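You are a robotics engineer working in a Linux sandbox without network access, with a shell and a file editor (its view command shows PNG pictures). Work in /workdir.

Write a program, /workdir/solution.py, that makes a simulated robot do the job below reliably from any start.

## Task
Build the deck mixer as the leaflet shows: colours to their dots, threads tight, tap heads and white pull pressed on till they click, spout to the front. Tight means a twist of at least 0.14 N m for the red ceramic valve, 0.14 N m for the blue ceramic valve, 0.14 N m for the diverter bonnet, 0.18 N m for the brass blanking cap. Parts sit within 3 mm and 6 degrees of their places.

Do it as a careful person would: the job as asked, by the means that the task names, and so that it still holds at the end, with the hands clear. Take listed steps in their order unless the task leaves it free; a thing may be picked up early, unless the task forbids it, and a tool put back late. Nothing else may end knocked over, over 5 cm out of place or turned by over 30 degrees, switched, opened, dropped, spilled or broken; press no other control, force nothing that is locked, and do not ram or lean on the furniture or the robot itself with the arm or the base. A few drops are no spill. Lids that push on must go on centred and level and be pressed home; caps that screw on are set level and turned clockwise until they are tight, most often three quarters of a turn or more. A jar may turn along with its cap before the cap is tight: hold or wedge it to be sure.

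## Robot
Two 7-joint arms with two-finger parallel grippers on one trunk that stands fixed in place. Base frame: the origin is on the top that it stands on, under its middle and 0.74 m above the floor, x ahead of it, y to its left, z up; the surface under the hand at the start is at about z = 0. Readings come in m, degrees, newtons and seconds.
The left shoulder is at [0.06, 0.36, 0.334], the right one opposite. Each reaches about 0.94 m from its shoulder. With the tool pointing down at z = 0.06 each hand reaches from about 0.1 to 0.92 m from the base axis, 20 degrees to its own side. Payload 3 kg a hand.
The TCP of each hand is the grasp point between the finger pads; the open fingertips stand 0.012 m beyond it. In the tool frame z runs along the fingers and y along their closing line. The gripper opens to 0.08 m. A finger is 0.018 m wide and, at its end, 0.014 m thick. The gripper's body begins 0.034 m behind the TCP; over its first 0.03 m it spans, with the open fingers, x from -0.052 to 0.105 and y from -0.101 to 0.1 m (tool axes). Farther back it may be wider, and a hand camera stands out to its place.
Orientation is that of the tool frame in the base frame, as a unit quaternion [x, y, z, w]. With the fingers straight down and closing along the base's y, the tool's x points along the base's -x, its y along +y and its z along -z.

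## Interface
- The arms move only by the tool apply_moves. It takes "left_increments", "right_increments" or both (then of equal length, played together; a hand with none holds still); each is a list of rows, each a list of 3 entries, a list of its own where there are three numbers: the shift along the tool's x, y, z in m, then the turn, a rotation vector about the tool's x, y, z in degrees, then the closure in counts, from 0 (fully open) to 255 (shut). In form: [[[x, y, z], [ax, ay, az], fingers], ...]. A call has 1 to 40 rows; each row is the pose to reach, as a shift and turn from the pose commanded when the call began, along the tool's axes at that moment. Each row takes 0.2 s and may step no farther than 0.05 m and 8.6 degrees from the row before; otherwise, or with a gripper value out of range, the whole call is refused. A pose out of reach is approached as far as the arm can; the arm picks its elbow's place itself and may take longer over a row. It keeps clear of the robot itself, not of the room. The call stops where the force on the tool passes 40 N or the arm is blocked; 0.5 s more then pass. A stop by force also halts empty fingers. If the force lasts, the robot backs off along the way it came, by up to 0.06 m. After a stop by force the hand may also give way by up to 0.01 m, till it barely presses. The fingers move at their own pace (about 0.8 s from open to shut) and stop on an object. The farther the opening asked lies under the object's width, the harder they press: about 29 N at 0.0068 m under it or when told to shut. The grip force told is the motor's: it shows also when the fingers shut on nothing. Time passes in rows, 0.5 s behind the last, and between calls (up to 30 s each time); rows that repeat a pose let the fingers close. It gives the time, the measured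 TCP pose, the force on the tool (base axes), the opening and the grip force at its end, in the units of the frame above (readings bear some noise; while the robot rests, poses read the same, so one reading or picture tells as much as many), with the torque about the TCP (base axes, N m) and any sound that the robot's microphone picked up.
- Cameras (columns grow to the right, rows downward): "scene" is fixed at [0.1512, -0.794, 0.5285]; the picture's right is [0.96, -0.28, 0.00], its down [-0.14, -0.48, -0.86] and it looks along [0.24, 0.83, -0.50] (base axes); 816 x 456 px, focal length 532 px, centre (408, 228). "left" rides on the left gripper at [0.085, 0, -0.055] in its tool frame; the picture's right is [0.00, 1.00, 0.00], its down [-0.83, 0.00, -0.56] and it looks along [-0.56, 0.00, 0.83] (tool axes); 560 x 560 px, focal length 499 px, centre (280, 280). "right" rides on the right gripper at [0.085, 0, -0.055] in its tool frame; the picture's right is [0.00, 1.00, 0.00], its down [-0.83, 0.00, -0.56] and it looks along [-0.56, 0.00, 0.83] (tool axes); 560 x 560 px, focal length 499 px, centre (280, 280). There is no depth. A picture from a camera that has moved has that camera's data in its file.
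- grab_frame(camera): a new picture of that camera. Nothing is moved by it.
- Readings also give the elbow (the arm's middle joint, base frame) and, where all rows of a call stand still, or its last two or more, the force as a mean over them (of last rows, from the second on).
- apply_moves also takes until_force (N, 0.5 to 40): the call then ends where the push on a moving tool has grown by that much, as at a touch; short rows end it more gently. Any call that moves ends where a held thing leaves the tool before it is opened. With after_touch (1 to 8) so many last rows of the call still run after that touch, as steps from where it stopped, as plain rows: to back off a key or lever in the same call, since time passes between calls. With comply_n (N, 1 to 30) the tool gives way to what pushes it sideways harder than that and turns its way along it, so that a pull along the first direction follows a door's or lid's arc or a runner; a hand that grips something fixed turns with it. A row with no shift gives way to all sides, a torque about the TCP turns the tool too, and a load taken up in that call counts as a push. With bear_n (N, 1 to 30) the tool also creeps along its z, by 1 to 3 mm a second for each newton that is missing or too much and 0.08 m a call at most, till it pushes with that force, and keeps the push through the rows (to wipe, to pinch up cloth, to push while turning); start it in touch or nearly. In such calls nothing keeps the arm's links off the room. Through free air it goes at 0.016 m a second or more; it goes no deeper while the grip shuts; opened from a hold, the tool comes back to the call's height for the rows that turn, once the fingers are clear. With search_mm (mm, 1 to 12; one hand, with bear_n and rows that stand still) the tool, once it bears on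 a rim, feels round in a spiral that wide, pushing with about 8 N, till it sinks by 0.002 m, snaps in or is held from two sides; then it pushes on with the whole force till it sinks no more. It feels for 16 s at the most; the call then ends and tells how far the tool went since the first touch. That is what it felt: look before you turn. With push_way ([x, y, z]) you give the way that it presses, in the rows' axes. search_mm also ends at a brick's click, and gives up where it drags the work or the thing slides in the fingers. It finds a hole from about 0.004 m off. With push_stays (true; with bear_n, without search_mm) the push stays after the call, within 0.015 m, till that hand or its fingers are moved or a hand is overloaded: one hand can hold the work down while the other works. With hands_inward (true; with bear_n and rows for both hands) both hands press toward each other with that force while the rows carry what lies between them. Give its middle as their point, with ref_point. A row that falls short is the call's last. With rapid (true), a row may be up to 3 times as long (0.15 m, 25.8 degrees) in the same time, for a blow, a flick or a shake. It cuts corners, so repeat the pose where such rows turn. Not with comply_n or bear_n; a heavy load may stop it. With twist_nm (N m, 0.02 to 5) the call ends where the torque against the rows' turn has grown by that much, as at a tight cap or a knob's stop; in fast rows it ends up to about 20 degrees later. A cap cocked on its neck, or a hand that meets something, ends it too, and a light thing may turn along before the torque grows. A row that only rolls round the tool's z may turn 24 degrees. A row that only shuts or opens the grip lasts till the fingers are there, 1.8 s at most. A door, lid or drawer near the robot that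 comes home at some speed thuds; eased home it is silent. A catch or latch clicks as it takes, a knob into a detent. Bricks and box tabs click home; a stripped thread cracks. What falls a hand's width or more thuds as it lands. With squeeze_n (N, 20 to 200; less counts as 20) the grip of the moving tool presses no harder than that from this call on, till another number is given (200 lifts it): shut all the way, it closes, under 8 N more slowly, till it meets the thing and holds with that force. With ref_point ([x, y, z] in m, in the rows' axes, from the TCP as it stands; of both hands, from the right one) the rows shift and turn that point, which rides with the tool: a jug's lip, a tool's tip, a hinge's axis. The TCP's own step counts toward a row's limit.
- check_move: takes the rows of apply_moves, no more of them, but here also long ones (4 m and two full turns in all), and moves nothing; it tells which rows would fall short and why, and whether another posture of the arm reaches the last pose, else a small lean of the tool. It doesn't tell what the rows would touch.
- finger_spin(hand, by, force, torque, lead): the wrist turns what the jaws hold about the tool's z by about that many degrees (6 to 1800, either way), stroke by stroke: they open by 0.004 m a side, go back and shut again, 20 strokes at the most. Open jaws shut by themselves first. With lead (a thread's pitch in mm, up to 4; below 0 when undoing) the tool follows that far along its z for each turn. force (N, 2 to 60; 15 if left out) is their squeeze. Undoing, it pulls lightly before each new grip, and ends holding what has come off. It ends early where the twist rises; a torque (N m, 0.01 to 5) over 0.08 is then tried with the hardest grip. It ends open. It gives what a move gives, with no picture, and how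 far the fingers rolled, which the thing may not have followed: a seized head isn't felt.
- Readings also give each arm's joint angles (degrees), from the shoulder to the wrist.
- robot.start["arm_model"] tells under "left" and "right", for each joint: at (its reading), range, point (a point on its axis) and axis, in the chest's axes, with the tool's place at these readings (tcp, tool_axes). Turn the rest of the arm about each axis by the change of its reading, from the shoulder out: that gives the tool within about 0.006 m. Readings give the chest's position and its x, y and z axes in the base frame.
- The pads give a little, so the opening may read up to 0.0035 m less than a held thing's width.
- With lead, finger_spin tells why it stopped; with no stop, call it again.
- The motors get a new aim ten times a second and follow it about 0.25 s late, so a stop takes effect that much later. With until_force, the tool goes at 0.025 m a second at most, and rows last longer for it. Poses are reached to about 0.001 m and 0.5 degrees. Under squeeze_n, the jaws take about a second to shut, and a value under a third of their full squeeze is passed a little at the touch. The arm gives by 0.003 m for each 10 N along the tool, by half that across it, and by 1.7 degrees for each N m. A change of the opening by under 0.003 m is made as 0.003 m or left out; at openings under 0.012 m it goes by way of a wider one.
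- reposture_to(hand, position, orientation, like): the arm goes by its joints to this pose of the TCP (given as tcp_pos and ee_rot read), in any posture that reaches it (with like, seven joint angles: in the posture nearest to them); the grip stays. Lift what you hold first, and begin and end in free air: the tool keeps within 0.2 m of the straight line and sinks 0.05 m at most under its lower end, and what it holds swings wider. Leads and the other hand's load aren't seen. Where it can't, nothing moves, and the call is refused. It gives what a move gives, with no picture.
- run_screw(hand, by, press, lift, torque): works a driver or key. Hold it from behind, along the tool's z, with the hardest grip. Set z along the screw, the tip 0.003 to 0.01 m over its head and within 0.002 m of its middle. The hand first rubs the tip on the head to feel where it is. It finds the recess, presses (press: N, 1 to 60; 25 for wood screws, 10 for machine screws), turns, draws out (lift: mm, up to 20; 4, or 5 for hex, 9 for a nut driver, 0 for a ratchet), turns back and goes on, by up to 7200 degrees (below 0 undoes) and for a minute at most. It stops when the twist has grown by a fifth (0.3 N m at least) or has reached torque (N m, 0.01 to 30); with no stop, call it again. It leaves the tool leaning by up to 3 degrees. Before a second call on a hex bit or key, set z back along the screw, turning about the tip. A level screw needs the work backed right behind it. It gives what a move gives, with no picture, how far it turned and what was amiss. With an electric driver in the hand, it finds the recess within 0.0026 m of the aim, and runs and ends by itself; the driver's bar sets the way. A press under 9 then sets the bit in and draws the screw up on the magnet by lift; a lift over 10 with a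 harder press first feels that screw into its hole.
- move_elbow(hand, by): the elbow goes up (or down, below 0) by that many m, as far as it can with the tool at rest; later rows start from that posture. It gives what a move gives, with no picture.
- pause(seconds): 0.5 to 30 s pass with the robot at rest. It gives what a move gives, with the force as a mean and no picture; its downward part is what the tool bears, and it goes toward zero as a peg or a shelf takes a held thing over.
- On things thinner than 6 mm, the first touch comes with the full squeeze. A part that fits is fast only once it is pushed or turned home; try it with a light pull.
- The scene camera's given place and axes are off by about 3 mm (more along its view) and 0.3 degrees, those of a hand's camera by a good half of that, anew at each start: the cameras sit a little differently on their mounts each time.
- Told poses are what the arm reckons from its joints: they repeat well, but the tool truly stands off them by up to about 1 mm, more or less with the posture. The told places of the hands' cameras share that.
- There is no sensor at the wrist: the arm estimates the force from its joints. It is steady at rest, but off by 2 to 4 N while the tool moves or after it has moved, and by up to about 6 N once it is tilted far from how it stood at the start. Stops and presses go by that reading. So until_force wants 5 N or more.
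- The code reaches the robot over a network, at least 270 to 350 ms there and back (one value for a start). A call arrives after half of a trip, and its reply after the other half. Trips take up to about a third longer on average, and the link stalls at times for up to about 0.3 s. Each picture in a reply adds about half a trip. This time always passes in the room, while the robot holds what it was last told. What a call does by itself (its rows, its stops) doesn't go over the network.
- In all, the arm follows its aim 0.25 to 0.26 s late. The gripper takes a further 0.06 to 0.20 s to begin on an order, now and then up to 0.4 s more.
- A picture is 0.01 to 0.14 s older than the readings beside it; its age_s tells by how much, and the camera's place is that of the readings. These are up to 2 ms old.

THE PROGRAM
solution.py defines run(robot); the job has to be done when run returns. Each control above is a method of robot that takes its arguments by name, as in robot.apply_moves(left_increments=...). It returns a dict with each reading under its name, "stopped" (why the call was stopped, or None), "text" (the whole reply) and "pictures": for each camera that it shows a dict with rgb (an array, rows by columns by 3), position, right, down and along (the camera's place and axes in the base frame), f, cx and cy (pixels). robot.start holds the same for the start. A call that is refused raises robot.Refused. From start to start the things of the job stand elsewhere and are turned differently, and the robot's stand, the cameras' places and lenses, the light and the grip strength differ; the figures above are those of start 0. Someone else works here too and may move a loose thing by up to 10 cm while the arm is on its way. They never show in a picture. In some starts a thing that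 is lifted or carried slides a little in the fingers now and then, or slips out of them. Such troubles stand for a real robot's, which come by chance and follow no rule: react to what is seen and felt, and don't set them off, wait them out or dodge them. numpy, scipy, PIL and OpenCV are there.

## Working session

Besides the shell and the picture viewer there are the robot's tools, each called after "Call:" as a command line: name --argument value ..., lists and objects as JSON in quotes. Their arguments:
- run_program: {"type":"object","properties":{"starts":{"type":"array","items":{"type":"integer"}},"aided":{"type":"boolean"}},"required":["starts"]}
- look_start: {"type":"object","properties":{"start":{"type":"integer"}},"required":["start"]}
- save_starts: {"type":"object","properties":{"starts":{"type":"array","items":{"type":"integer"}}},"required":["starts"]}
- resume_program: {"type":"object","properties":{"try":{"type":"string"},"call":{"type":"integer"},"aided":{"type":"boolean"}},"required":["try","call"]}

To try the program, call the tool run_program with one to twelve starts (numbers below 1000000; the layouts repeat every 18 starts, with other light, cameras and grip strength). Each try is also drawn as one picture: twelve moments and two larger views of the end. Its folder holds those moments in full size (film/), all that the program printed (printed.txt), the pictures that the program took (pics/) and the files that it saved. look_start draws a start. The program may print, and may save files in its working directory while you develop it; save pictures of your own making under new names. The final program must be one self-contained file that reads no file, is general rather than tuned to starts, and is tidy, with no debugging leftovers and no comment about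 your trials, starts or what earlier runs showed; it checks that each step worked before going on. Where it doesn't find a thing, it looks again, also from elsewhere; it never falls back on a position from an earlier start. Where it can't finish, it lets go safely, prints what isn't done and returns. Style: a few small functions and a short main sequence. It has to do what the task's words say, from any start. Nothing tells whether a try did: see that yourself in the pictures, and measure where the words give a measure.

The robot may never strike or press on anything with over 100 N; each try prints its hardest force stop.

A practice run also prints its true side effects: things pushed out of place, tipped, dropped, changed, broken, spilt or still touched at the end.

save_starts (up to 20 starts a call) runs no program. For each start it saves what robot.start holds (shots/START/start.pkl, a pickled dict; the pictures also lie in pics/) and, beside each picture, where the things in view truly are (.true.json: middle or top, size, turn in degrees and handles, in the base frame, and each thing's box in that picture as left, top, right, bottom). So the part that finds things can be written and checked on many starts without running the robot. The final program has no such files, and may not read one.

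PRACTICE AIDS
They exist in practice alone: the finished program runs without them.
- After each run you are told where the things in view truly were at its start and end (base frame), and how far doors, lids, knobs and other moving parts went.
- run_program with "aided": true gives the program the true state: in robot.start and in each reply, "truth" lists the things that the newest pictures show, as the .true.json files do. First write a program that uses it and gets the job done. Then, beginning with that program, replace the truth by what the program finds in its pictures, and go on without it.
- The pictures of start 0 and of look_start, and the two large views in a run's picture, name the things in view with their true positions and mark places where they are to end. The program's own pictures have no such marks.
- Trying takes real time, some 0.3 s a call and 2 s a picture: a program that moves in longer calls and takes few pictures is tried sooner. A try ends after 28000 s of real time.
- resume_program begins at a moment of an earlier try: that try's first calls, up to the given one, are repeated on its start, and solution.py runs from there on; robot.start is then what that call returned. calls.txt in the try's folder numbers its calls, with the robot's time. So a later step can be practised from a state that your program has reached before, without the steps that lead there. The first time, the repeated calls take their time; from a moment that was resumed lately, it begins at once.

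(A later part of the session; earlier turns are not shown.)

```bash
cd /workdir; cat src/e_find.py src/f_plan.py
```

```text
# ------------------------------------------------------------------ finding things

PITCH = 0.002
PLAN = np.stack(np.meshgrid(np.arange(-0.03, 0.66, PITCH), np.arange(-0.7, 0.7, PITCH), 0, indexing='ij'), -1)[:, :, 0]
BARE, MAT = len(MATERIALS), len(MATERIALS) + 1
ROBOT_FEET = [np.r_[ring(r, 0, 16), ring(0.06, 0.2, 16)] + (x, y, 0) for x, y, r in ((0.04, 0.36, 0.095), (0.04, -0.36, 0.095))]
ROBOT_FEET += [np.r_[ring(0.038, 0, 16), ring(0.038, 0.06, 16), ring(0.04, 0.1, 16) - (0.1, 0, 0)] + (0.035, 0, 0)]
PLANAR = np.array([1, 1, 0, 0, 0, 0.2])


def overhead(views, channel, height):
    """A plan of the bench: the evidence at this height, as a mean over the views that see each place."""
    total = count = 0
    for view in views:
        cells = view.cells(PLAN + UP * height)
        total, count = total + np.float32(view.evidence[(*cells, channel)]), count + view.clear[cells]
    return total / np.maximum(count, 1)


def disc(diameter):
    return cv2.getStructuringElement(cv2.MORPH_ELLIPSE, (int(diameter / PITCH) | 1,) * 2)


def largest_patch(mask):
    labels, stats = cv2.connectedComponentsWithStats(cv2.morphologyEx(np.uint8(mask), cv2.MORPH_OPEN, disc(0.01)))[1:3]
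    if len(stats) < 2:
        raise Trouble('the mat or the mixer body is not in view')
    return PLAN[labels == 1 + stats[1:, cv2.CC_STAT_AREA].argmax()]


def best_views(views, point, count=4):
    """The views that have the point in plain sight, the most central first."""
    around = point + ring(0.012, 0, 4)
    return sorted((view for view in views if view.clear[view.cells(around)].all()),
                  key=lambda view: angle(point - view.eye, view.axes[2]))[:count]


def fit_outline(views, outlines, p, R):
    """The pose on the bench at which these straight edges lie on the pictures' edges."""
    points, tangents = map(np.concatenate, zip(*(along_lines(corners, 0.003) for corners in outlines)))
    for spread in (8, 3):
        shift, spin, _ = snap([sight(view, p + points @ R.T, tangents @ R.T) for view in views], np.eye(3), spread * PLANAR)
        p, R = shift + spin @ p, spin @ R
    return p, R


def find_mat(views):
    box = cv2.boxPoints(cv2.minAreaRect(np.float32(largest_patch(overhead(views, MAT, MAT_TOP) > 0)[:, :2])))
    short, long = sorted((box[1] - box[0], box[2] - box[1]), key=np.linalg.norm)
    if np.abs([np.linalg.norm(short), np.linalg.norm(long)] - 2 * MAT_HALF).max() > 0.03:
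        raise Trouble('the mat is not wholly in view')
    corners = np.array([(1, 1, 1), (1, -1, 1), (-1, -1, 1), (-1, 1, 1), (1, 1, 1)]) * [*MAT_HALF, MAT_TOP]
    return fit_outline(views, [corners], np.r_[box.mean(0), 0], turn(UP, heading(short * np.sign(short[0]))))


def find_body(views, bench):
    blob = largest_patch((overhead(views, MAT, DECK * MM) < 0.3) & (bench.mat_depth(PLAN) > 0.02))
    skin = np.concatenate([part.skin for part in FEATURES + bench.fitted] + [painted(DECK_TOP - UP * MM, 'chrome')])
    yaw = heading(np.linalg.svd(blob - blob.mean(0), full_matrices=False)[2][0])
    pivot, views = DECK_TOP.mean(0) * [1, 1, 0], best_views(views, blob.mean(0), 6)
    _, p, R = max((search(views, skin, pivot, blob.mean(0) - R @ pivot, R, 8 * PLANAR)
                   for R in (turn(UP, yaw - 90), turn(UP, yaw + 90))), key=lambda found: found[0])
    shift, spin, met = fit_edges(views, [part.carried_by(p, R) for part in FEATURES + bench.fitted], np.eye(3), 2 * PLANAR)
    if met < 0.3:
        raise Trouble('the mixer body is not in view')
    return shift + spin @ p, spin @ R


def find_leaflet(views, bench):
    """The leaflet's lower edge; it leans somewhere behind the mat."""
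    skin, (centre, R) = painted(LEAFLET, 'paper'), bench.mat
    places = centre + lattice(np.arange(0.14, 0.3, 0.02), np.arange(-0.3, 0.31, 0.03), [0]) @ R.T
    places = places[np.argsort(np.linalg.norm(places - places.mean(0), axis=1))]
    p = places[match(views, skin, places, np.tile(R, (len(places), 1, 1))).argmax()]
    edge_and_frame = [np.array([(1, -side), (foot, -side), (foot, side), (1, side)]) @ SHEET for foot, side in ((0, 1), (0.04, 0.95))]
    return fit_outline(views, edge_and_frame, *search(views, skin, np.zeros(3), p, R, 15 * PLANAR)[1:])


def disregard_fixtures(views, bench):
    leaflet = bench.leaflet[0] + np.r_[LEAFLET[::7], LEAFLET[::7] * [1.3, 1, 0]] @ bench.leaflet[1].T
    deck = np.r_[DECK_TOP[::3], DECK_TOP[::3] * [1, 1, 0.2]]
    body = [bench.body[0] + piece @ bench.body[1].T for piece in (deck[deck[:, 0] < 0.033], deck[deck[:, 0] > 0.03])]
    for view in views:
        for points in [leaflet] + body + ROBOT_FEET:
            view.disregard(points)
        for part in bench.assembly:
            view.disregard(part.points, keep=())


def small_things(views, bench):
    """Places on and near the mat where something no wider than a part stands out from the ground."""
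    filled = np.max([-overhead(views, BARE, height) for height in (0.008, 0.018, 0.028, 0.04)], 0)
    filled = cv2.GaussianBlur(filled, (0, 0), 2)
    small = cv2.GaussianBlur(cv2.morphologyEx(filled, cv2.MORPH_TOPHAT, disc(0.07)), (0, 0), 2)
    peaks = (small >= cv2.dilate(small, disc(0.036))) & (small > 0.65)
    places = PLAN[peaks][np.argsort(-small[peaks])]
    near_mat = (np.abs((places - bench.mat[0]) @ bench.mat[1])[:, :2] < MAT_HALF + (0.18, 0.22)).all(1)
    return places[near_mat][:45]


def dropped(bench, kind, p, R):
    """The poses, lowered till they touch the ground, and a loss that favours those that lie low."""
    points = p[:, None] + kind.hull @ np.swapaxes(R, 1, 2)
    p = p + UP * (bench.ground(points) - points[..., 2]).max(1, keepdims=True)
    return p, R, 15 * (p[:, 2] + R[:, 2, 2] * kind.height / 2)


def stood(bench, kind, p, R):
    """The poses of a part that stands on one of its ends; over the mat's edge it tips toward the table."""
    middle, way_up = p + R[:, :, 2] * kind.height / 2, np.sign(R[0, 2, 2])
    base = kind.corners[kind.corners[:, 1] == (0 if way_up > 0 else kind.height), 0].max()
    depth = bench.mat_depth(middle)
    inward = unit(np.stack([bench.mat_depth(middle + step) - depth for step in np.eye(3) * MM], 1))
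    tilt = np.arcsin(np.minimum(MAT_TOP / (base + np.abs(depth)), 0.6))
    tilt *= (depth < 0) & (depth + tilt * kind.height / 2 > -base)
    R = Rotation.from_rotvec(np.cross(inward, UP) * tilt[:, None]).as_matrix() @ np.diag([1, way_up, way_up])
    return dropped(bench, kind, middle - R[:, :, 2] * kind.height / 2, R)[0], R, 0


def settled(views, bench, part):
    """A score, and the part where it rests and matches the pictures best; it scores more if it stands, and stands free."""
    kind, standing = part.kind, min(part.tilt, 180 - part.tilt) < 40
    rest = stood if standing and kind is not SPOUT else dropped
    score, *pose = search(views, kind.stored, UP * kind.height / 2, part.foot, part.axes,
                          np.array([3, 3, 0, 10 * (not standing), 10 * (not standing), 12]), lambda p, R: rest(bench, kind, p, R))
    part = Part(kind, *pose)
    around = part.middle + ring(np.hypot(kind.radius, kind.height / 2) + 0.012, 0, 40)
    crowding = np.mean([view.evidence[(*view.cells(around), BARE)] for view in views]) / -4
    return score * np.interp(crowding, [0.2, 0.45], [1, 0]) * (1 + 0.1 * (part.tilt < 40)), part


def attitudes(kind):
    """The ways in which a part may rest: standing, upside down, or lying in any direction."""
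    round_about = [turn(UP, yaw) for yaw in range(0, 360, 30)]
    if kind is SPOUT:
        return [R @ SPOUT.LEAN for R in round_about]
    return [np.eye(3), turn([1, 0, 0], 180)][:1 + (kind not in (SEAL, CHECK))] + [R @ turn([0, 1, 0], 90) for R in round_about]


def candidates(views, bench, place, kinds):
    """What may rest at about this place: (score, part) for the likely kinds and attitudes, the best first."""
    shifts = lattice(*[[0, -4, 4, -8, 8, -12, 12]] * 2, [0]) * MM
    views, rough = best_views(views, place + UP * 0.015), []
    for kind in kinds if views else ():
        tried = []
        for R in attitudes(kind):
            p, Rs = place + shifts - R[:, 2] * kind.height / 2, np.tile(R, (len(shifts), 1, 1))
            p[:, 2] = dropped(bench, kind, p[:1], Rs[:1])[0][0, 2]
            scores = match(views[:3], kind.stored, p, Rs)
            tried.append((scores.max(), Part(kind, p[scores.argmax()], R)))
        rough += tried[:1] + sorted(tried[1:], key=lambda pair: -pair[0])[:2]
    least = max([150] + [0.65 * score for score, _ in rough])
    return sorted((settled(views, bench, part) for score, part in rough if score > least), key=lambda pair: -pair[0])


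def sharpened(views, bench, part):
    """The share of the part's edges that close pictures show, and the part where they show it."""
    flat = min(part.tilt, 180 - part.tilt) < 1 and abs(bench.mat_depth(part.middle) + 0.002) > part.kind.radius + 0.003
    parts = [part] + [Part(HOLDER, part.foot, np.eye(3))] * (part.kind is SPOUT)
    spread = (2.5, 2.5, 0, 0, 0, 0) if flat or part.kind is SPOUT else (2, 2, 0.8, 6, 6, 6)
    *motion, met = fit_edges(views, parts, np.eye(3), spread)
    return met, part.carried_by(*motion)


def swivelled(views, spout):
    """The spout, turned about its foot to where the pictures show its arch."""
    arch = SPOUT.skin[SPOUT.skin[:, 0] < -0.02]
    return Part(SPOUT, *search(views, arch, np.zeros(3), spout.foot, spout.axes, np.array([0, 0, 0, 0, 0, 5]))[1:])


def seen_closely(views, bench, part):
    """The part as close pictures show it, where it was expected or near there; None if they do not."""
    disregard_fixtures(views, bench)
    met, best = sharpened(views, bench, part)
    for _, other in candidates(views, bench, part.middle * [1, 1, 0], [part.kind]) if part.kind is not SPOUT else ():
        other_met, other = sharpened(views, bench, other)
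        if other_met > met + 0.08:
            met, best = other_met, other
    if met > 0.33:
        return swivelled(views, best) if part.kind is SPOUT else best


def find_parts(views, bench, wanted):
    """The wanted kinds' parts, as far as they are seen; the best matches claim their kinds and places first."""
    disregard_fixtures(views, bench)
    kinds = [kind for kind in KINDS if kind in wanted]
    found, parts = [pair for place in small_things(views, bench) for pair in candidates(views, bench, place, kinds)], []
    fixed = cKDTree(np.r_[bench.body[0] + DECK_TOP @ bench.body[1].T, bench.leaflet[0] + LEAFLET @ bench.leaflet[1].T][:, :2])
    for score, part in sorted(found, key=lambda pair: -pair[0]):
        apart = fixed.query(part.middle[:2])[0] > 0.005 and all(
            np.linalg.norm((part.middle - other.middle)[:2]) > 0.8 * (part.kind.radius + other.kind.radius) for other in parts)
        if apart and sum(other.kind is part.kind for other in parts) < wanted.count(part.kind):
            parts.append(part)
    return parts


def relocate_body(views, bench, others=()):
    """Corrects the body's place by close pictures, which takes up the error of the arm's present posture too."""
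    bench.body = bench.body[0] * [1, 1, 0], bench.body[1]
    shift, spin, met = fit_edges(views, bench.assembly, np.eye(3), (2, 2, 0.7, 0, 0, 0.5),
                                 [part.carried_by(*bench.body) for part in others])
    if met > 0.38:
        bench.body = shift + spin @ bench.body[0], spin @ bench.body[1]
    return met > 0.38


def in_fingers(view, held):
    """Where the picture shows the held part in the tool's frame; it may have slid or swung. None if it is not there."""
    view.held, fits = [], []
    for slide, swing in lattice((0, 0.004), (0, 1)):
        part = held.carried_by(view.p - UP * slide, view.R)
        *motion, met = fit_edges([view], [part], view.R, (1.5, 0.7, 3, swing, 3 * swing, 0))
        fits.append((met - 0.04 * swing, part.carried_by(*motion)))
    met, part = max(fits, key=lambda pair: pair[0])
    view.held = [part]
    return part.seen_from(view.p, view.R) if met > 0.3 else None


def colour_share(views, part, others):
    """How much of the part's visible skin has the right colour in the pictures."""
    skin, hits = part.skin[::5], []
    for view in views:
        seen = skin[view.sees(skin[:, :3], others + [part])]
        hits += list(view.evidence[(*view.cells(seen[:, :3]), seen[:, 3].astype(int))] > 0.5)
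    return np.sum(hits) / max(len(hits), 20)


def on_site(views, bench, step):
    """The step's part as the pictures show it on its site, in the body's frame; None if they do not."""
    axes, fits = SPOUT.LEAN if step.kind is SPOUT else np.eye(3), []
    if not relocate_body(views, bench, [Part(step.kind, np.r_[step.site, step.rest] * MM, axes)]):
        return None
    for height in {step.seat, *(step.rest + rise for rise in (0, 5, 10, 16))}:
        part = Part(step.kind, np.r_[step.site, height] * MM, axes).carried_by(*bench.body)
        *motion, met = fit_edges(views, [part], np.eye(3), (0.6, 0.6, 2, 1.5, 1.5, 0), bench.assembly)
        part = part.carried_by(*motion)
        if part.foot[2] > (step.seat - 3) * MM:
            fits.append((met + colour_share(views, part, bench.assembly), met, part))
    fits = [(met, part) for sureness, met, part in fits if sureness > 1.25]
    if fits:
        part = max(fits, key=lambda pair: pair[0])[1]
        return (swivelled(views, part) if step.kind is SPOUT else part).seen_from(*bench.body)


# ------------------------------------------------------------------ choosing grasps

HOVER = 0.06  # the hand looks from this far back along its fingers before it closes in
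REGRASP = 300  # what it costs to have to put a part down and take it anew
# A pose for an arm to work in: it closes in from `back` with this opening and load, and then may roll by `sweep`.
Option = namedtuple('Option', 'cost arm p R opening back load sweep', defaults=(HOVER, (), 0))
# The arm travels to `posture`; from there it goes straight through the poses of `way`, the last being the hover.
Plan = namedtuple('Plan', 'cost option posture way')


def near(bench, p):
    return bench.points[np.linalg.norm(bench.points - p, axis=1) < 0.35]


def way_in(bench, option, posture):
    """A roomy posture from which a straight line leads to the hover pose, and that line; or None."""
    arm, R = option.arm, option.R
    hover = option.p - R[:, 2] * option.back
    shoulder = min((a.chain.point[0] for a in (arm, arm.other)), key=lambda s: np.linalg.norm(s - hover))
    away, boxes = heading(hover - shoulder), hand_boxes(option.opening, option.load)
    for swerve, rise in ((0, 0.6), (-40, 0.6), (40, 0.6), (0, 1.5), (-75, 0.6), (75, 0.6)):
        q, direction = posture[None], turn(UP, away + swerve) @ unit(np.array([1, 0, rise]))
        for p in hover + np.arange(0, 0.25, 0.015)[:, None] * direction:
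            q, good = arm.chain.solve(p, R, q)
            gap = arm.link_clearance(q, PARKED)[0]
            if not good[0] or gap < 0 or hand_clearance(p, R, boxes, near(bench, p))[0] < 0.004:
                break
            if gap >= ROOMY:
                return q[0], [(p, R), (hover, R)]


def cheapest(bench, options):
    """A plan for the best option that keeps clear of everything, or None."""
    best, gaps = Plan(np.inf, None, None, None), {}
    for option in sorted(options, key=lambda option: option.cost):
        cost, arm, p, R, opening, back, load, sweep = option
        if cost + 10 > best.cost:
            break
        poses = [(p, R @ turn(UP, roll)) for roll in np.arange(sweep, 0, -10)]
        poses += [(p - R[:, 2] * back * k, R) for k in (0, 0.1, 0.25, 0.5, 1)]
        key = (p.tobytes(), R.tobytes(), back, sweep)
        if key not in gaps:
            gaps[key] = hand_clearance(*zip(*poses), hand_boxes(opening, load), near(bench, p)).min()
        cost += np.interp(gaps[key], [0.002, 0.006, 0.012], [150, 30, 0])
        if gaps[key] > 0.002 and cost + 10 < best.cost:
            for strain, posture in arm.postures(poses[:-4:5] + poses[-1:])[:2]:
                entry = way_in(bench, option, posture) if cost + strain < best.cost else None
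                if entry:
                    best = Plan(cost + strain, option, *entry)
    return best if best.option else None


def headroom(bench, p, R, opening):
    """How far the fingers, and the rest of the hand, are above the ground."""
    corners = hand_floor(p, R, hand_boxes(opening))[0]
    height = corners[:, 2] - MAT_TOP * (bench.mat_depth(corners) > -0.012)
    return np.array([height[len(HAND_BOXES):].min(), height[:len(HAND_BOXES)].min()])


def stands_flat(bench, part):
    return part.tilt < 5 and abs(bench.mat_depth(part.foot)) > part.kind.base + 0.001


def standing_grasps(bench, part, fine):
    """Grasps as (cost, p, R, opening); those without cost hold the part ready to be fitted."""
    kind, opening, inverted = part.kind, 2 * part.kind.radius + (0.012 if fine else 0.014), part.tilt > 90
    foot, axis = (part.foot + part.axis * kind.height, -part.axis) if inverted else (part.foot, part.axis)
    pitches = range(-45, 40, 5) if fine else (0, -12, 12, -22, 22, -32, 32, -42)
    for yaw, pitch in lattice(range(-180, 180, 5 if fine else 15), pitches):
        R, p = tool(yaw, pitch), foot + axis * (kind.grip - FINGERTIP) + UP * FINGERTIP
        tipping = 1000 * abs(R[:, 1] @ axis)  # jaws that close across a lean can flip the part
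        if pitch == 0 and stands_flat(bench, part):
            yield 0, p, R, opening
        elif not inverted:
            yield REGRASP + angle(R[:, 2], -axis) + tipping, p, R, opening
        elif abs(pitch) > 20:  # so that it can be laid on its side
            yield 3 * REGRASP - 3 * abs(pitch) + tipping, p, R, opening


def lying_grasps(part, fine):
    """Grasps across a lying part, leaning so far toward its top that it can be stood up; or others, just to move it."""
    kind = part.kind
    skews = range(-36, 37, 6) if fine else range(-24, 25, 12)
    for quarter, skew, pitch in lattice((0, 90, 180, 270), skews, range(-48, 37, 6)):
        R = tool(heading(part.axis) + quarter + skew, pitch)
        slack = 0.014 + 0.02 * np.sin(np.radians(abs(skew)))
        askew = angle(R[:, 2], -part.axis) - (40 if quarter == 0 else 48)  # what no lean of the hand makes up for
        if quarter % 180 == 0 and askew < 16 and skew == 0:
            yield REGRASP + 6 * max(askew, 0), part.foot + part.axis * kind.side_grip, R, 2 * kind.radius + slack
        elif pitch % 12 == 0 and quarter % 180 == 0:
            yield 2 * REGRASP + 3 * abs(skew) + abs(pitch), part.foot + part.axis * kind.side_grip, R, 2 * kind.radius + slack
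        elif pitch % 12 == 0:
            yield 2 * REGRASP + 3 * abs(skew) + abs(pitch) + 60, part.middle, R, kind.height + slack + 0.004


def grasp_options(bench, part, fitting_costs, fine=False, limit=np.inf):
    """The arms' options for taking the part; an arm that cannot fit it will have to put it down for the other."""
    if part.kind is SPOUT:
        grasps = [(0, part.foot + part.axes @ [-0.005, 0, SPOUT.grip], part.axes @ tool(yaw), 0.04) for yaw in (180, 0)]
    else:
        grasps = lying_grasps(part, fine) if part.lies else standing_grasps(bench, part, fine)
    for cost, p, R, opening in (grasp for grasp in grasps if grasp[0] < limit):
        fingers, rest = headroom(bench, p, R, opening)
        rise = max(0, 0.0015 - fingers)
        if rest + rise > 0.004:
            for arm, fitting in fitting_costs.items():
                for back, extra in ((HOVER, 0), (0.036, 40)) if fitting < limit else ():
                    yield Option((cost or fitting) + extra + 3000 * rise * (not part.lies), arm, p + UP * rise, R, opening, back)
```

```bash
cd /workdir; cat src/g_work.py
```

```text
# ------------------------------------------------------------------ looking

VANTAGES = [(0.34, 0.0), (0.3, -0.07), (0.33, 0.06)]  # where the cameras sweep over the bench: x, and a shift in y


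def look(arm):
    return View(arm.call('grab_frame', camera=arm.hand)['pictures'][arm.hand], arm)


def examine(arm, find, thorough=False):
    """What `find` makes of the hand's picture; if it finds nothing, or to be thorough, with pictures from either side."""
    p, R, views = arm.p, arm.R, [look(arm)]
    found = None if thorough else find(views)
    if found:
        return found
    for shift in (-0.05 * R[:, 1], 0.05 * R[:, 1]):
        if arm.can_shift(shift):
            arm.move(p + shift, R, speed=0.1, settle=2)
            views.append(look(arm))
            arm.move(p, R, speed=0.1, settle=2)
    return find(views)


def sweep(bench):
    """Pictures of the whole bench from above, each time from other places. They also calibrate the cameras."""
    (x, shift), views = VANTAGES[bench.sweeps % len(VANTAGES)], []
    bench.sweeps += 1
    for arm, ys in zip(bench.arms, ((0.45, 0.31, 0.17, 0.03), (-0.11, -0.25, -0.39, -0.53))):
        poses = [(np.array([x, y + shift, 0.42]) - tool(0, pitch) @ CAMERA_PLACE, tool(0, pitch))
                 for pitch, way in ((-22, 1), (-50, -1)) for y in ys[::way]]
        if not any(arm.go(posture) for _, posture in arm.postures(poses[::-1])[:2]):
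            raise Trouble('no clear way to look at the bench')
        arm.set_opening(0.08)
        arm.stay(3)
        for pose in poses:
            arm.move(*pose, settle=2)
            views.append(look(arm))
        arm.camera_shift = arm.camera_shift + np.median([camera_error(view) for view in views[-len(poses):]], 0)
        arm.mat_tone = mat_tone(views[-len(poses):])
    return views


def survey(bench):
    """Finds the mat, the body, the leaflet and the parts that are still to be fitted; looks again if any is missing."""
    wanted = [step.kind for step in STEPS[len(bench.fitted):]]
    for _ in range(2):
        views = sweep(bench)
        bench.mat = find_mat(views)
        bench.body = find_body(views, bench)
        bench.leaflet = find_leaflet(views, bench)
        bench.loose = find_parts(views, bench, wanted)
        bench.holder = next((part.foot for part in bench.loose if part.kind is SPOUT), bench.holder)
        bench.update()
        if len(bench.loose) == len(wanted):
            break


def check_grip(arm, view):
    """Makes sure that the fingers still hold their part, and notes where it lies in them."""
    held = arm.held if arm.held.kind is SPOUT else in_fingers(view, arm.held)
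    if not held or arm.opening < 0.003:
        raise Trouble(f'the {arm.held.kind.name} is not in the fingers as it should be')
    arm.held = held


def check_body(arm, others=(), thorough=False):
    if not examine(arm, lambda views: relocate_body(views, arm.bench, others), thorough):
        raise Trouble('the mixer body is not where it was')


# ------------------------------------------------------------------ handling parts

SQUEEZE = 30
SHY = 0.005  # planned poses stop this far over a surface; the rest of the way is felt


def reach(bench, options, taking=None):
    """Brings an arm to the hover pose of the best option that it truly reaches, and returns that option; or None."""
    options = list(options)
    for _ in range(4):
        bench.update(without=taking)
        plan = cheapest(bench, options)
        bench.update()
        if plan is None:
            break
        option, arm = plan.option, plan.option.arm
        if arm.go(plan.posture) and arm.reaches(plan.way + [(option.p, option.R)]):
            if not arm.held:
                arm.set_opening(option.opening)
            arm.move(*plan.way[-1], speed=0.1, settle=3)
            arm.way_out = plan.way[::-1]
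            return option
        options = [o for o in options if o.arm is not arm or np.trace(o.R.T @ option.R) < 2.85]


def must(option, what):
    if option is None:
        raise Trouble(f'no arm has a clear way to {what}')
    return option


def close_in(arm, p, R, back=HOVER):
    """Goes from the hover pose along the fingers to this pose, slowly at the end. Returns by how much it fell short."""
    arm.way_out[0] = (p - R[:, 2] * back, R)
    arm.move(p - R[:, 2] * 0.034, R, speed=0.06)
    arm.move(p, R, speed=0.025, settle=1, until_force=10)
    return np.linalg.norm(arm.p - p)


def back_off(arm):
    arm.move(*arm.way_out[0], speed=0.08, settle=2)


def let_go(arm, slack=0.008):
    arm.held = None
    arm.set_opening(arm.opening + slack)
    arm.stay(3)


def squared(held):
    """The part as the flat pads leave it: centred between them, and along them or across them."""
    axis = unit(held.axis * ([0, 1, 0] if abs(held.axis[1]) > 0.7 else [1, 0, 1]))
    return Part(held.kind, held.middle * [1, 0, 1] - axis * held.kind.height / 2, swing(held.axis, axis) @ held.axes)


def take(bench, part, costs):
    """Picks a loose part up and returns the arm; or None, if a close look shows that it needs another grasp."""
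    kind = part.kind
    option = must(reach(bench, grasp_options(bench, part, costs), part)
                  or reach(bench, grasp_options(bench, part, costs, fine=True), part), 'the ' + kind.name)
    arm, tricky = option.arm, part.tilt > 1 or angle(option.R[:, 2], -UP) > 15
    seen = examine(arm, lambda views: seen_closely(views, bench, part), tricky)
    if not seen:
        raise Trouble(f'the {kind.name} is not where it was')
    bench.loose[bench.loose.index(part)] = seen
    pointer = 0 if kind is SPOUT else 2
    spin = turn(UP, (heading(seen.axes[:, pointer]) - heading(part.axes[:, pointer])) * (part.lies or kind is SPOUT))
    p, R = seen.middle + spin @ (option.p - part.middle), spin @ option.R
    bench.update(without=seen)
    gap = hand_clearance(p, R, hand_boxes(option.opening), near(bench, p))[0]
    if np.linalg.norm(p - option.p) > 0.012 or angle(seen.axis, part.axis) > 15 or gap < 0.001:
        return None
    if close_in(arm, p, R, option.back) > 0.003:
        raise Trouble(f'the fingers met something on their way to the {kind.name}')
    arm.shut(SQUEEZE)
    arm.held = squared(seen.seen_from(arm.p, arm.R))
    bench.loose.remove(seen)
    back_off(arm)
    check_grip(arm, look(arm))
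    return arm


def free_spots(bench):
    """Flat places on the bench, far from other things and handy for both arms; the best come first."""
    spots = lattice(np.arange(0.2, 0.5, 0.015), np.arange(-0.36, 0.361, 0.015), [0.0])
    room = np.minimum(cKDTree(bench.points[:, :2]).query(spots[:, :2])[0], np.abs(bench.mat_depth(spots)) + 0.02)
    spots[:, 2] = bench.ground(spots)
    chosen = []
    for i in np.argsort(0.05 * np.linalg.norm(spots - [0.36, 0, 0], axis=1) - np.minimum(room, 0.075)):
        if room[i] > 0.038 and all(np.linalg.norm(spots[i] - other) > 0.06 for other in chosen):
            chosen.append(spots[i])
    return chosen[:10]


def next_grasp_cost(bench, part, costs):
    """What it would cost to take the part so that it is a step nearer to being fitted."""
    plan = cheapest(bench, grasp_options(bench, part, costs, limit=REGRASP * (1 + part.lies)))
    return plan.cost if plan else 4 * REGRASP


def resting_options(arm, costs, level):
    """Poses that set the held part down on a free spot, upright or level, where it can well be taken anew."""
    bench, held, opening, ahead = arm.bench, arm.held, arm.opening + 0.012, {}
    tilts = {pitch: abs(held.carried_by(0, tool(0, pitch)).tilt - 90 * level) for pitch in range(-60, 46, 3)}
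    pitches = [pitch for pitch, tilt in tilts.items() if tilt < (25 if level else 20)]
    for spot in free_spots(bench):
        for yaw, pitch in lattice(range(-180, 180, 30), pitches):
            R = tool(yaw, pitch)
            part = held.carried_by(0, R)
            p = spot - (part.middle if level else part.foot) * [1, 1, 0] - UP * part.points[:, 2].min()
            if min(headroom(bench, p, R, opening) - np.array([0.001, 0.004])) > 0:
                key = (*spot, yaw * level)
                if key not in ahead:
                    axis = unit(part.axis * [1, 1, 0]) if level else UP
                    foot = spot + level * (UP * held.kind.radius - axis * held.kind.height / 2)
                    ahead[key] = next_grasp_cost(bench, Part(held.kind, foot, frame(axis)), costs)
                yield Option(8 * tilts[pitch] + ahead[key], arm, p + UP * SHY, R, opening, HOVER, arm.load)


def put_down(arm, costs):
    """Sets the held part down where it can be taken anew: upright if the hand can lean that far."""
    bench = arm.bench
    bench.update()
    option = must(reach(bench, resting_options(arm, costs, False)) or reach(bench, resting_options(arm, costs, True)),
                  'a free spot')
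    arm.move(option.p + UP * 0.008, option.R, speed=0.05)
    arm.move(option.p - UP * 0.008, option.R, speed=0.008, until_force=6)
    part = arm.held.carried_by(arm.p, arm.R)
    axis = unit(part.axis * [1, 1, 0]) if part.lies else UP
    part = Part(part.kind, part.middle - axis * part.kind.height / 2, frame(axis))
    part.foot[2] += bench.ground(part.middle) - part.points[:, 2].min()
    bench.loose.append(part)
    let_go(arm, 0.012)
    back_off(arm)


# ------------------------------------------------------------------ fitting parts

def fitting_options(arm, held, foot):
    """Poses that hold the part upright with its foot at this place."""
    upright, yaws = swing(held.axis, -UP), range(-180, 180, 15)
    if held.kind is SPOUT:
        yaws = [heading(arm.bench.body[1][:, 0]) - heading(tool(0) @ upright @ held.axes[:, 0])]
    for yaw in yaws:
        R = tool(yaw) @ upright
        yield Option(abs(yaw) / 10, arm, foot - R @ held.foot + UP * SHY, R, held.kind.width + 0.008)


def release_point(bench, step, held):
    """Where the held part's foot is let go: on its rest, or as near to that as the fingers can follow."""
    return bench.on_body(step.site, max(step.rest, step.rim + 1 + (FINGERTIP - held.foot[2]) / MM))


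def site_options(arm, step):
    """Poses at the step's site, as if the arm brought the part there."""
    held = Part(step.kind, UP * step.kind.grip, tool(180 * (step.kind is SPOUT)))
    return list(fitting_options(arm, held, release_point(arm.bench, step, held)))


def fitting_costs(bench, step):
    """What it would cost each arm to fit the step's part; at REGRASP it had better leave that to the other arm."""
    plans = [cheapest(bench, site_options(arm, step)) for arm in bench.arms]
    costs = [plan.cost if plan else 1000 for plan in plans]
    return {arm: min(REGRASP, 1 + 2.5 * (cost - min(costs))) for arm, cost in zip(bench.arms, costs)}


def fetch(bench, step):
    """Has an arm hold the step's part ready to be fitted; it is put down and taken anew as often as that needs."""
    bench.update()
    costs = fitting_costs(bench, step)
    for _ in range(7):
        parts = [part for part in bench.loose if part.kind is step.kind]
        if not parts:
            raise Trouble(f'no {step.kind.name} is to be seen')
        arm = take(bench, min(parts, key=lambda part: np.linalg.norm(part.foot - bench.on_body(step.site))), costs)
        if arm and (step.kind is SPOUT or angle(arm.held.axis, -UP) < 6 and costs[arm] < REGRASP):
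            return arm
        if arm:
            put_down(arm, costs)
    raise Trouble(f'the {step.kind.name} cannot be got upright into the fingers')


def insert(arm, step):
    """Lowers the held part into its place; where it catches on an edge, the hand feels for the way in or aims anew."""
    bench = arm.bench
    option = must(reach(bench, fitting_options(arm, arm.held, release_point(bench, step, arm.held))), 'the mixer body')
    for _ in range(3):
        check_grip(arm, look(arm))
        check_body(arm, thorough=step.kind is SPOUT)
        foot = release_point(bench, step, arm.held)
        option = max(fitting_options(arm, arm.held, foot), key=lambda o: np.trace(o.R.T @ option.R))
        p, R, travel = option.p - UP * SHY, option.R, bench.on_body(step.site, step.top)[2] - foot[2]
        arm.way_out[0] = (option.p + UP * HOVER, R)
        arm.move(*arm.way_out[0])
        arm.move(p + UP * (travel + 0.005), R, speed=0.04, settle=2, until_force=12)
        arm.move(p - UP * 0.001, R, speed=0.008, until_force=8)
        if arm.p[2] - p[2] > 0.0025:
            arm.stay(5, bear_n=8, search_mm=3)
        if arm.p[2] - p[2] < (0.008 if step.kind is SPOUT else 0.0025):
            return
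        back_off(arm)
    raise Trouble(f'the {step.kind.name} does not go in')


def inspect(arm, step, height):
    """Books the step's part as the hovering hand sees it: fitted, if it is down at this height, or else loose again."""
    bench = arm.bench
    part = examine(arm, lambda views: on_site(views, bench, step), step.kind is SPOUT)
    if part:
        square = part.tilt < 8 and (step.kind is not SPOUT or abs(heading(part.axes[:, 0])) < 4.5)
        if square and part.foot[2] < (height + 3) * MM or step.kind is SEAL:
            bench.fitted.append(Part(step.kind, np.r_[np.array(step.site) * MM, part.foot[2]], np.eye(3)))
        else:
            bench.loose.append(part.carried_by(*bench.body))
    return part


def place(bench, step):
    """Puts the step's part in its place, and sees that it sits there."""
    count = len(bench.fitted)
    for _ in range(3):
        arm = fetch(bench, step)
        insert(arm, step)
        let_go(arm)
        back_off(arm)
        if not inspect(arm, step, step.rest):
            raise Trouble(f'the {step.kind.name} is not to be seen in its place')
        if len(bench.fitted) > count:
            return
    raise Trouble(f'the {step.kind.name} does not settle in its place')


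def twist_borne(arm, opening):
    """Leans on the thread by a few degrees and lets go. Returns the twist that it bore."""
    def twists(degrees):
        for _ in range(5):
            arm.roll(degrees, 1)
            yield arm.read('ft_torque')[2]

    loaded = np.mean(list(twists(1.5)))
    arm.set_opening(opening)
    arm.stay(3)
    return loaded - np.mean(list(twists(0)))


def screw(bench, step):
    """Turns the part clockwise, stroke by stroke, till it has twice borne more than the twist that makes it tight."""
    opening, height = 2 * step.kind.radius + 0.008, step.seat + min(step.kind.grip / MM, 20)  # a valve by its hexagon
    option = must(reach(bench, [
        Option(abs(yaw - stroke / 2) / 10 + 120 - stroke, arm, bench.on_body(step.site, height + 3), tool(yaw), opening,
               sweep=stroke + 8) for stroke in (120, 60) for yaw in range(-180, 180, 6) for arm in bench.arms]), 'the thread')
    arm, R, stroke, rolled, proofs = option.arm, option.R, option.sweep - 8, 0, 0
    check_body(arm)
    p = bench.on_body(step.site, height)
    if close_in(arm, p, R) > 0.004:
        raise Trouble(f'the fingers met something on their way to the {step.kind.name}')
    for _ in range(45):
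        arm.shut(24)
        idle = arm.read('ft_torque')[2]
        stiff = arm.roll(stroke - rolled, 8, twist_nm=0.3) or arm.read('ft_torque')[2] - idle > 0.16
        rolled = (heading(R[:, 0]) - heading(arm.R[:, 0]) + 4) % 60 - 4  # going back by sixths keeps the jaws on flats
        proofs += stiff and twist_borne(arm, opening) > step.twist + 0.04
        arm.set_opening(opening)
        arm.stay(2)
        arm.move(p, R @ turn(UP, rolled), spin=40)
        if proofs == 2:
            return arm
    raise Trouble(f'the {step.kind.name} does not get tight')


def press(bench, step):
    """Presses the part home with the fingertips, harder and harder till it clicks; a seal lightly, with one finger."""
    opening, aside, forces = (0.04, 0.026, [8]) if step.kind is SEAL else (0, 0, [12, 18, 24, 30])
    top = max(step.rim, step.rest + step.kind.height / MM) + FINGERTIP / MM
    option = must(reach(bench, [
        Option(abs(yaw) / 10, arm, bench.on_body(step.site, top + 6) - tool(yaw)[:, 1] * aside, tool(yaw), opening)
        for yaw in range(-180, 180, 15) for arm in bench.arms]), 'the ' + step.kind.name)
    arm, R = option.arm, option.R
    check_body(arm)
    p = bench.on_body(step.site, top) - R[:, 1] * aside
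    close_in(arm, p + UP * 0.004, R)
    arm.move(p - UP * 0.005, R, speed=0.008, until_force=7)
    for force in forces:
        if 'snap' not in arm.heard + arm.other.heard:
            arm.stay(8, bear_n=force)
    return arm


def drive_home(bench, step):
    """Screws or presses the part down onto its seat where it needs that, and sees that it got there."""
    if step.rest == step.seat and bench.fitted[-1].foot[2] < (step.seat + 3) * MM:
        return
    arm = screw(bench, step) if step.twist else press(bench, step)
    back_off(arm)
    bench.fitted.pop()
    part = inspect(arm, step, step.rest)
    if not part or part.foot[2] > (step.seat + 3) * MM or part.tilt > 8:
        raise Trouble(f'the {step.kind.name} is not down on its seat')


# ------------------------------------------------------------------ the job

# Heights in mm: `top` is where the part's foot may first meet something, `rim` what stops the fingers,
# `rest` where the part comes to rest when let go, and `seat` where it has to end. `twist` makes a thread tight.
Step = namedtuple('Step', 'kind site top rim rest seat twist', defaults=(0,))
STEPS = [Step(SEAL, HOT, 52, 52, 36, 36), Step(SEAL, COLD, 52, 52, 36, 36),
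         Step(RED_VALVE, HOT, 52, 52, 51, 46, 0.14), Step(BLUE_VALVE, COLD, 52, 52, 51, 46, 0.14),
         Step(PISTON, DIVERTER, 54, 54, 36, 36), Step(CHECK, OUTLET, 53, 53, 36, 36),
         Step(BONNET, DIVERTER, 79, 0, 48, 44, 0.14), Step(CAP, OUTLET, 60, 0, 47.5, 43, 0.18),
         Step(SHROUD, HOT, 91, 0, 36, 36), Step(SHROUD, COLD, 91, 0, 36, 36),
         Step(RED_HEAD, HOT, 91, 0, 83, 78), Step(BLUE_HEAD, COLD, 91, 0, 83, 78), Step(PULL, DIVERTER, 79, 0, 72, 71),
         Step(SPOUT, MIDDLE, 61, 0, 36, 36)]


def free_hands(bench):
    """Backs the hands out of what they were at, and puts down whatever they still hold."""
    for arm in bench.arms:
        if not arm.held or arm.opening < 0.003:
            let_go(arm)
        if arm.way_out:
            back_off(arm)
        if arm.held:
            put_down(arm, dict.fromkeys(bench.arms, 1))


def take_stock(bench, step):
    """After a mishap: sees whether the step's part is on its site, and if not, surveys the bench anew."""
    option = bench.leaflet and reach(bench, [option for arm in bench.arms for option in site_options(arm, step)])
    if not (option and inspect(option.arm, step, step.rest)):
        survey(bench)


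def carry_out(bench, number, step):
    """Does one step of the leaflet, with fresh tries after mishaps. Tells whether it is done."""
    for arm in bench.arms:
        arm.heard = ''
    for attempt in range(6):
        try:
            if attempt:
                free_hands(bench)
                del bench.fitted[number:]
            if attempt or not number:
                take_stock(bench, step)
            if len(bench.fitted) == number:
                place(bench, step)
            drive_home(bench, step)
            return True
        except Trouble as trouble:
            print(f'{step.kind.name}: {trouble}')
    return False


def stand_back(bench):
    """Frees the hands and parks the arms, as far as that can be done safely."""
    for action in [lambda: free_hands(bench)] + [lambda arm=arm: arm.travel(PARKED) for arm in bench.arms]:
        try:
            action()
        except Trouble as trouble:
            print(f'standing back: {trouble}')


def run(robot):
    bench, readings = Bench(), dict(robot.start)
    bench.arms = [Arm(robot, hand, readings, bench) for hand in ('left', 'right')]
    for arm in bench.arms:  # up over the leaflet, and back from it
        high = arm.p * [1, 1, 0] + UP * 0.36
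        arm.way_out = [(high, arm.R), (np.minimum(high, [0.46, 1, 1]), arm.R)]
    for number, step in enumerate(STEPS):
        if not carry_out(bench, number, step):
            print('Not done:', ', '.join(step.kind.name for step in STEPS[number:]))
            break
    else:
        print('The mixer is built.')
    stand_back(bench)
```

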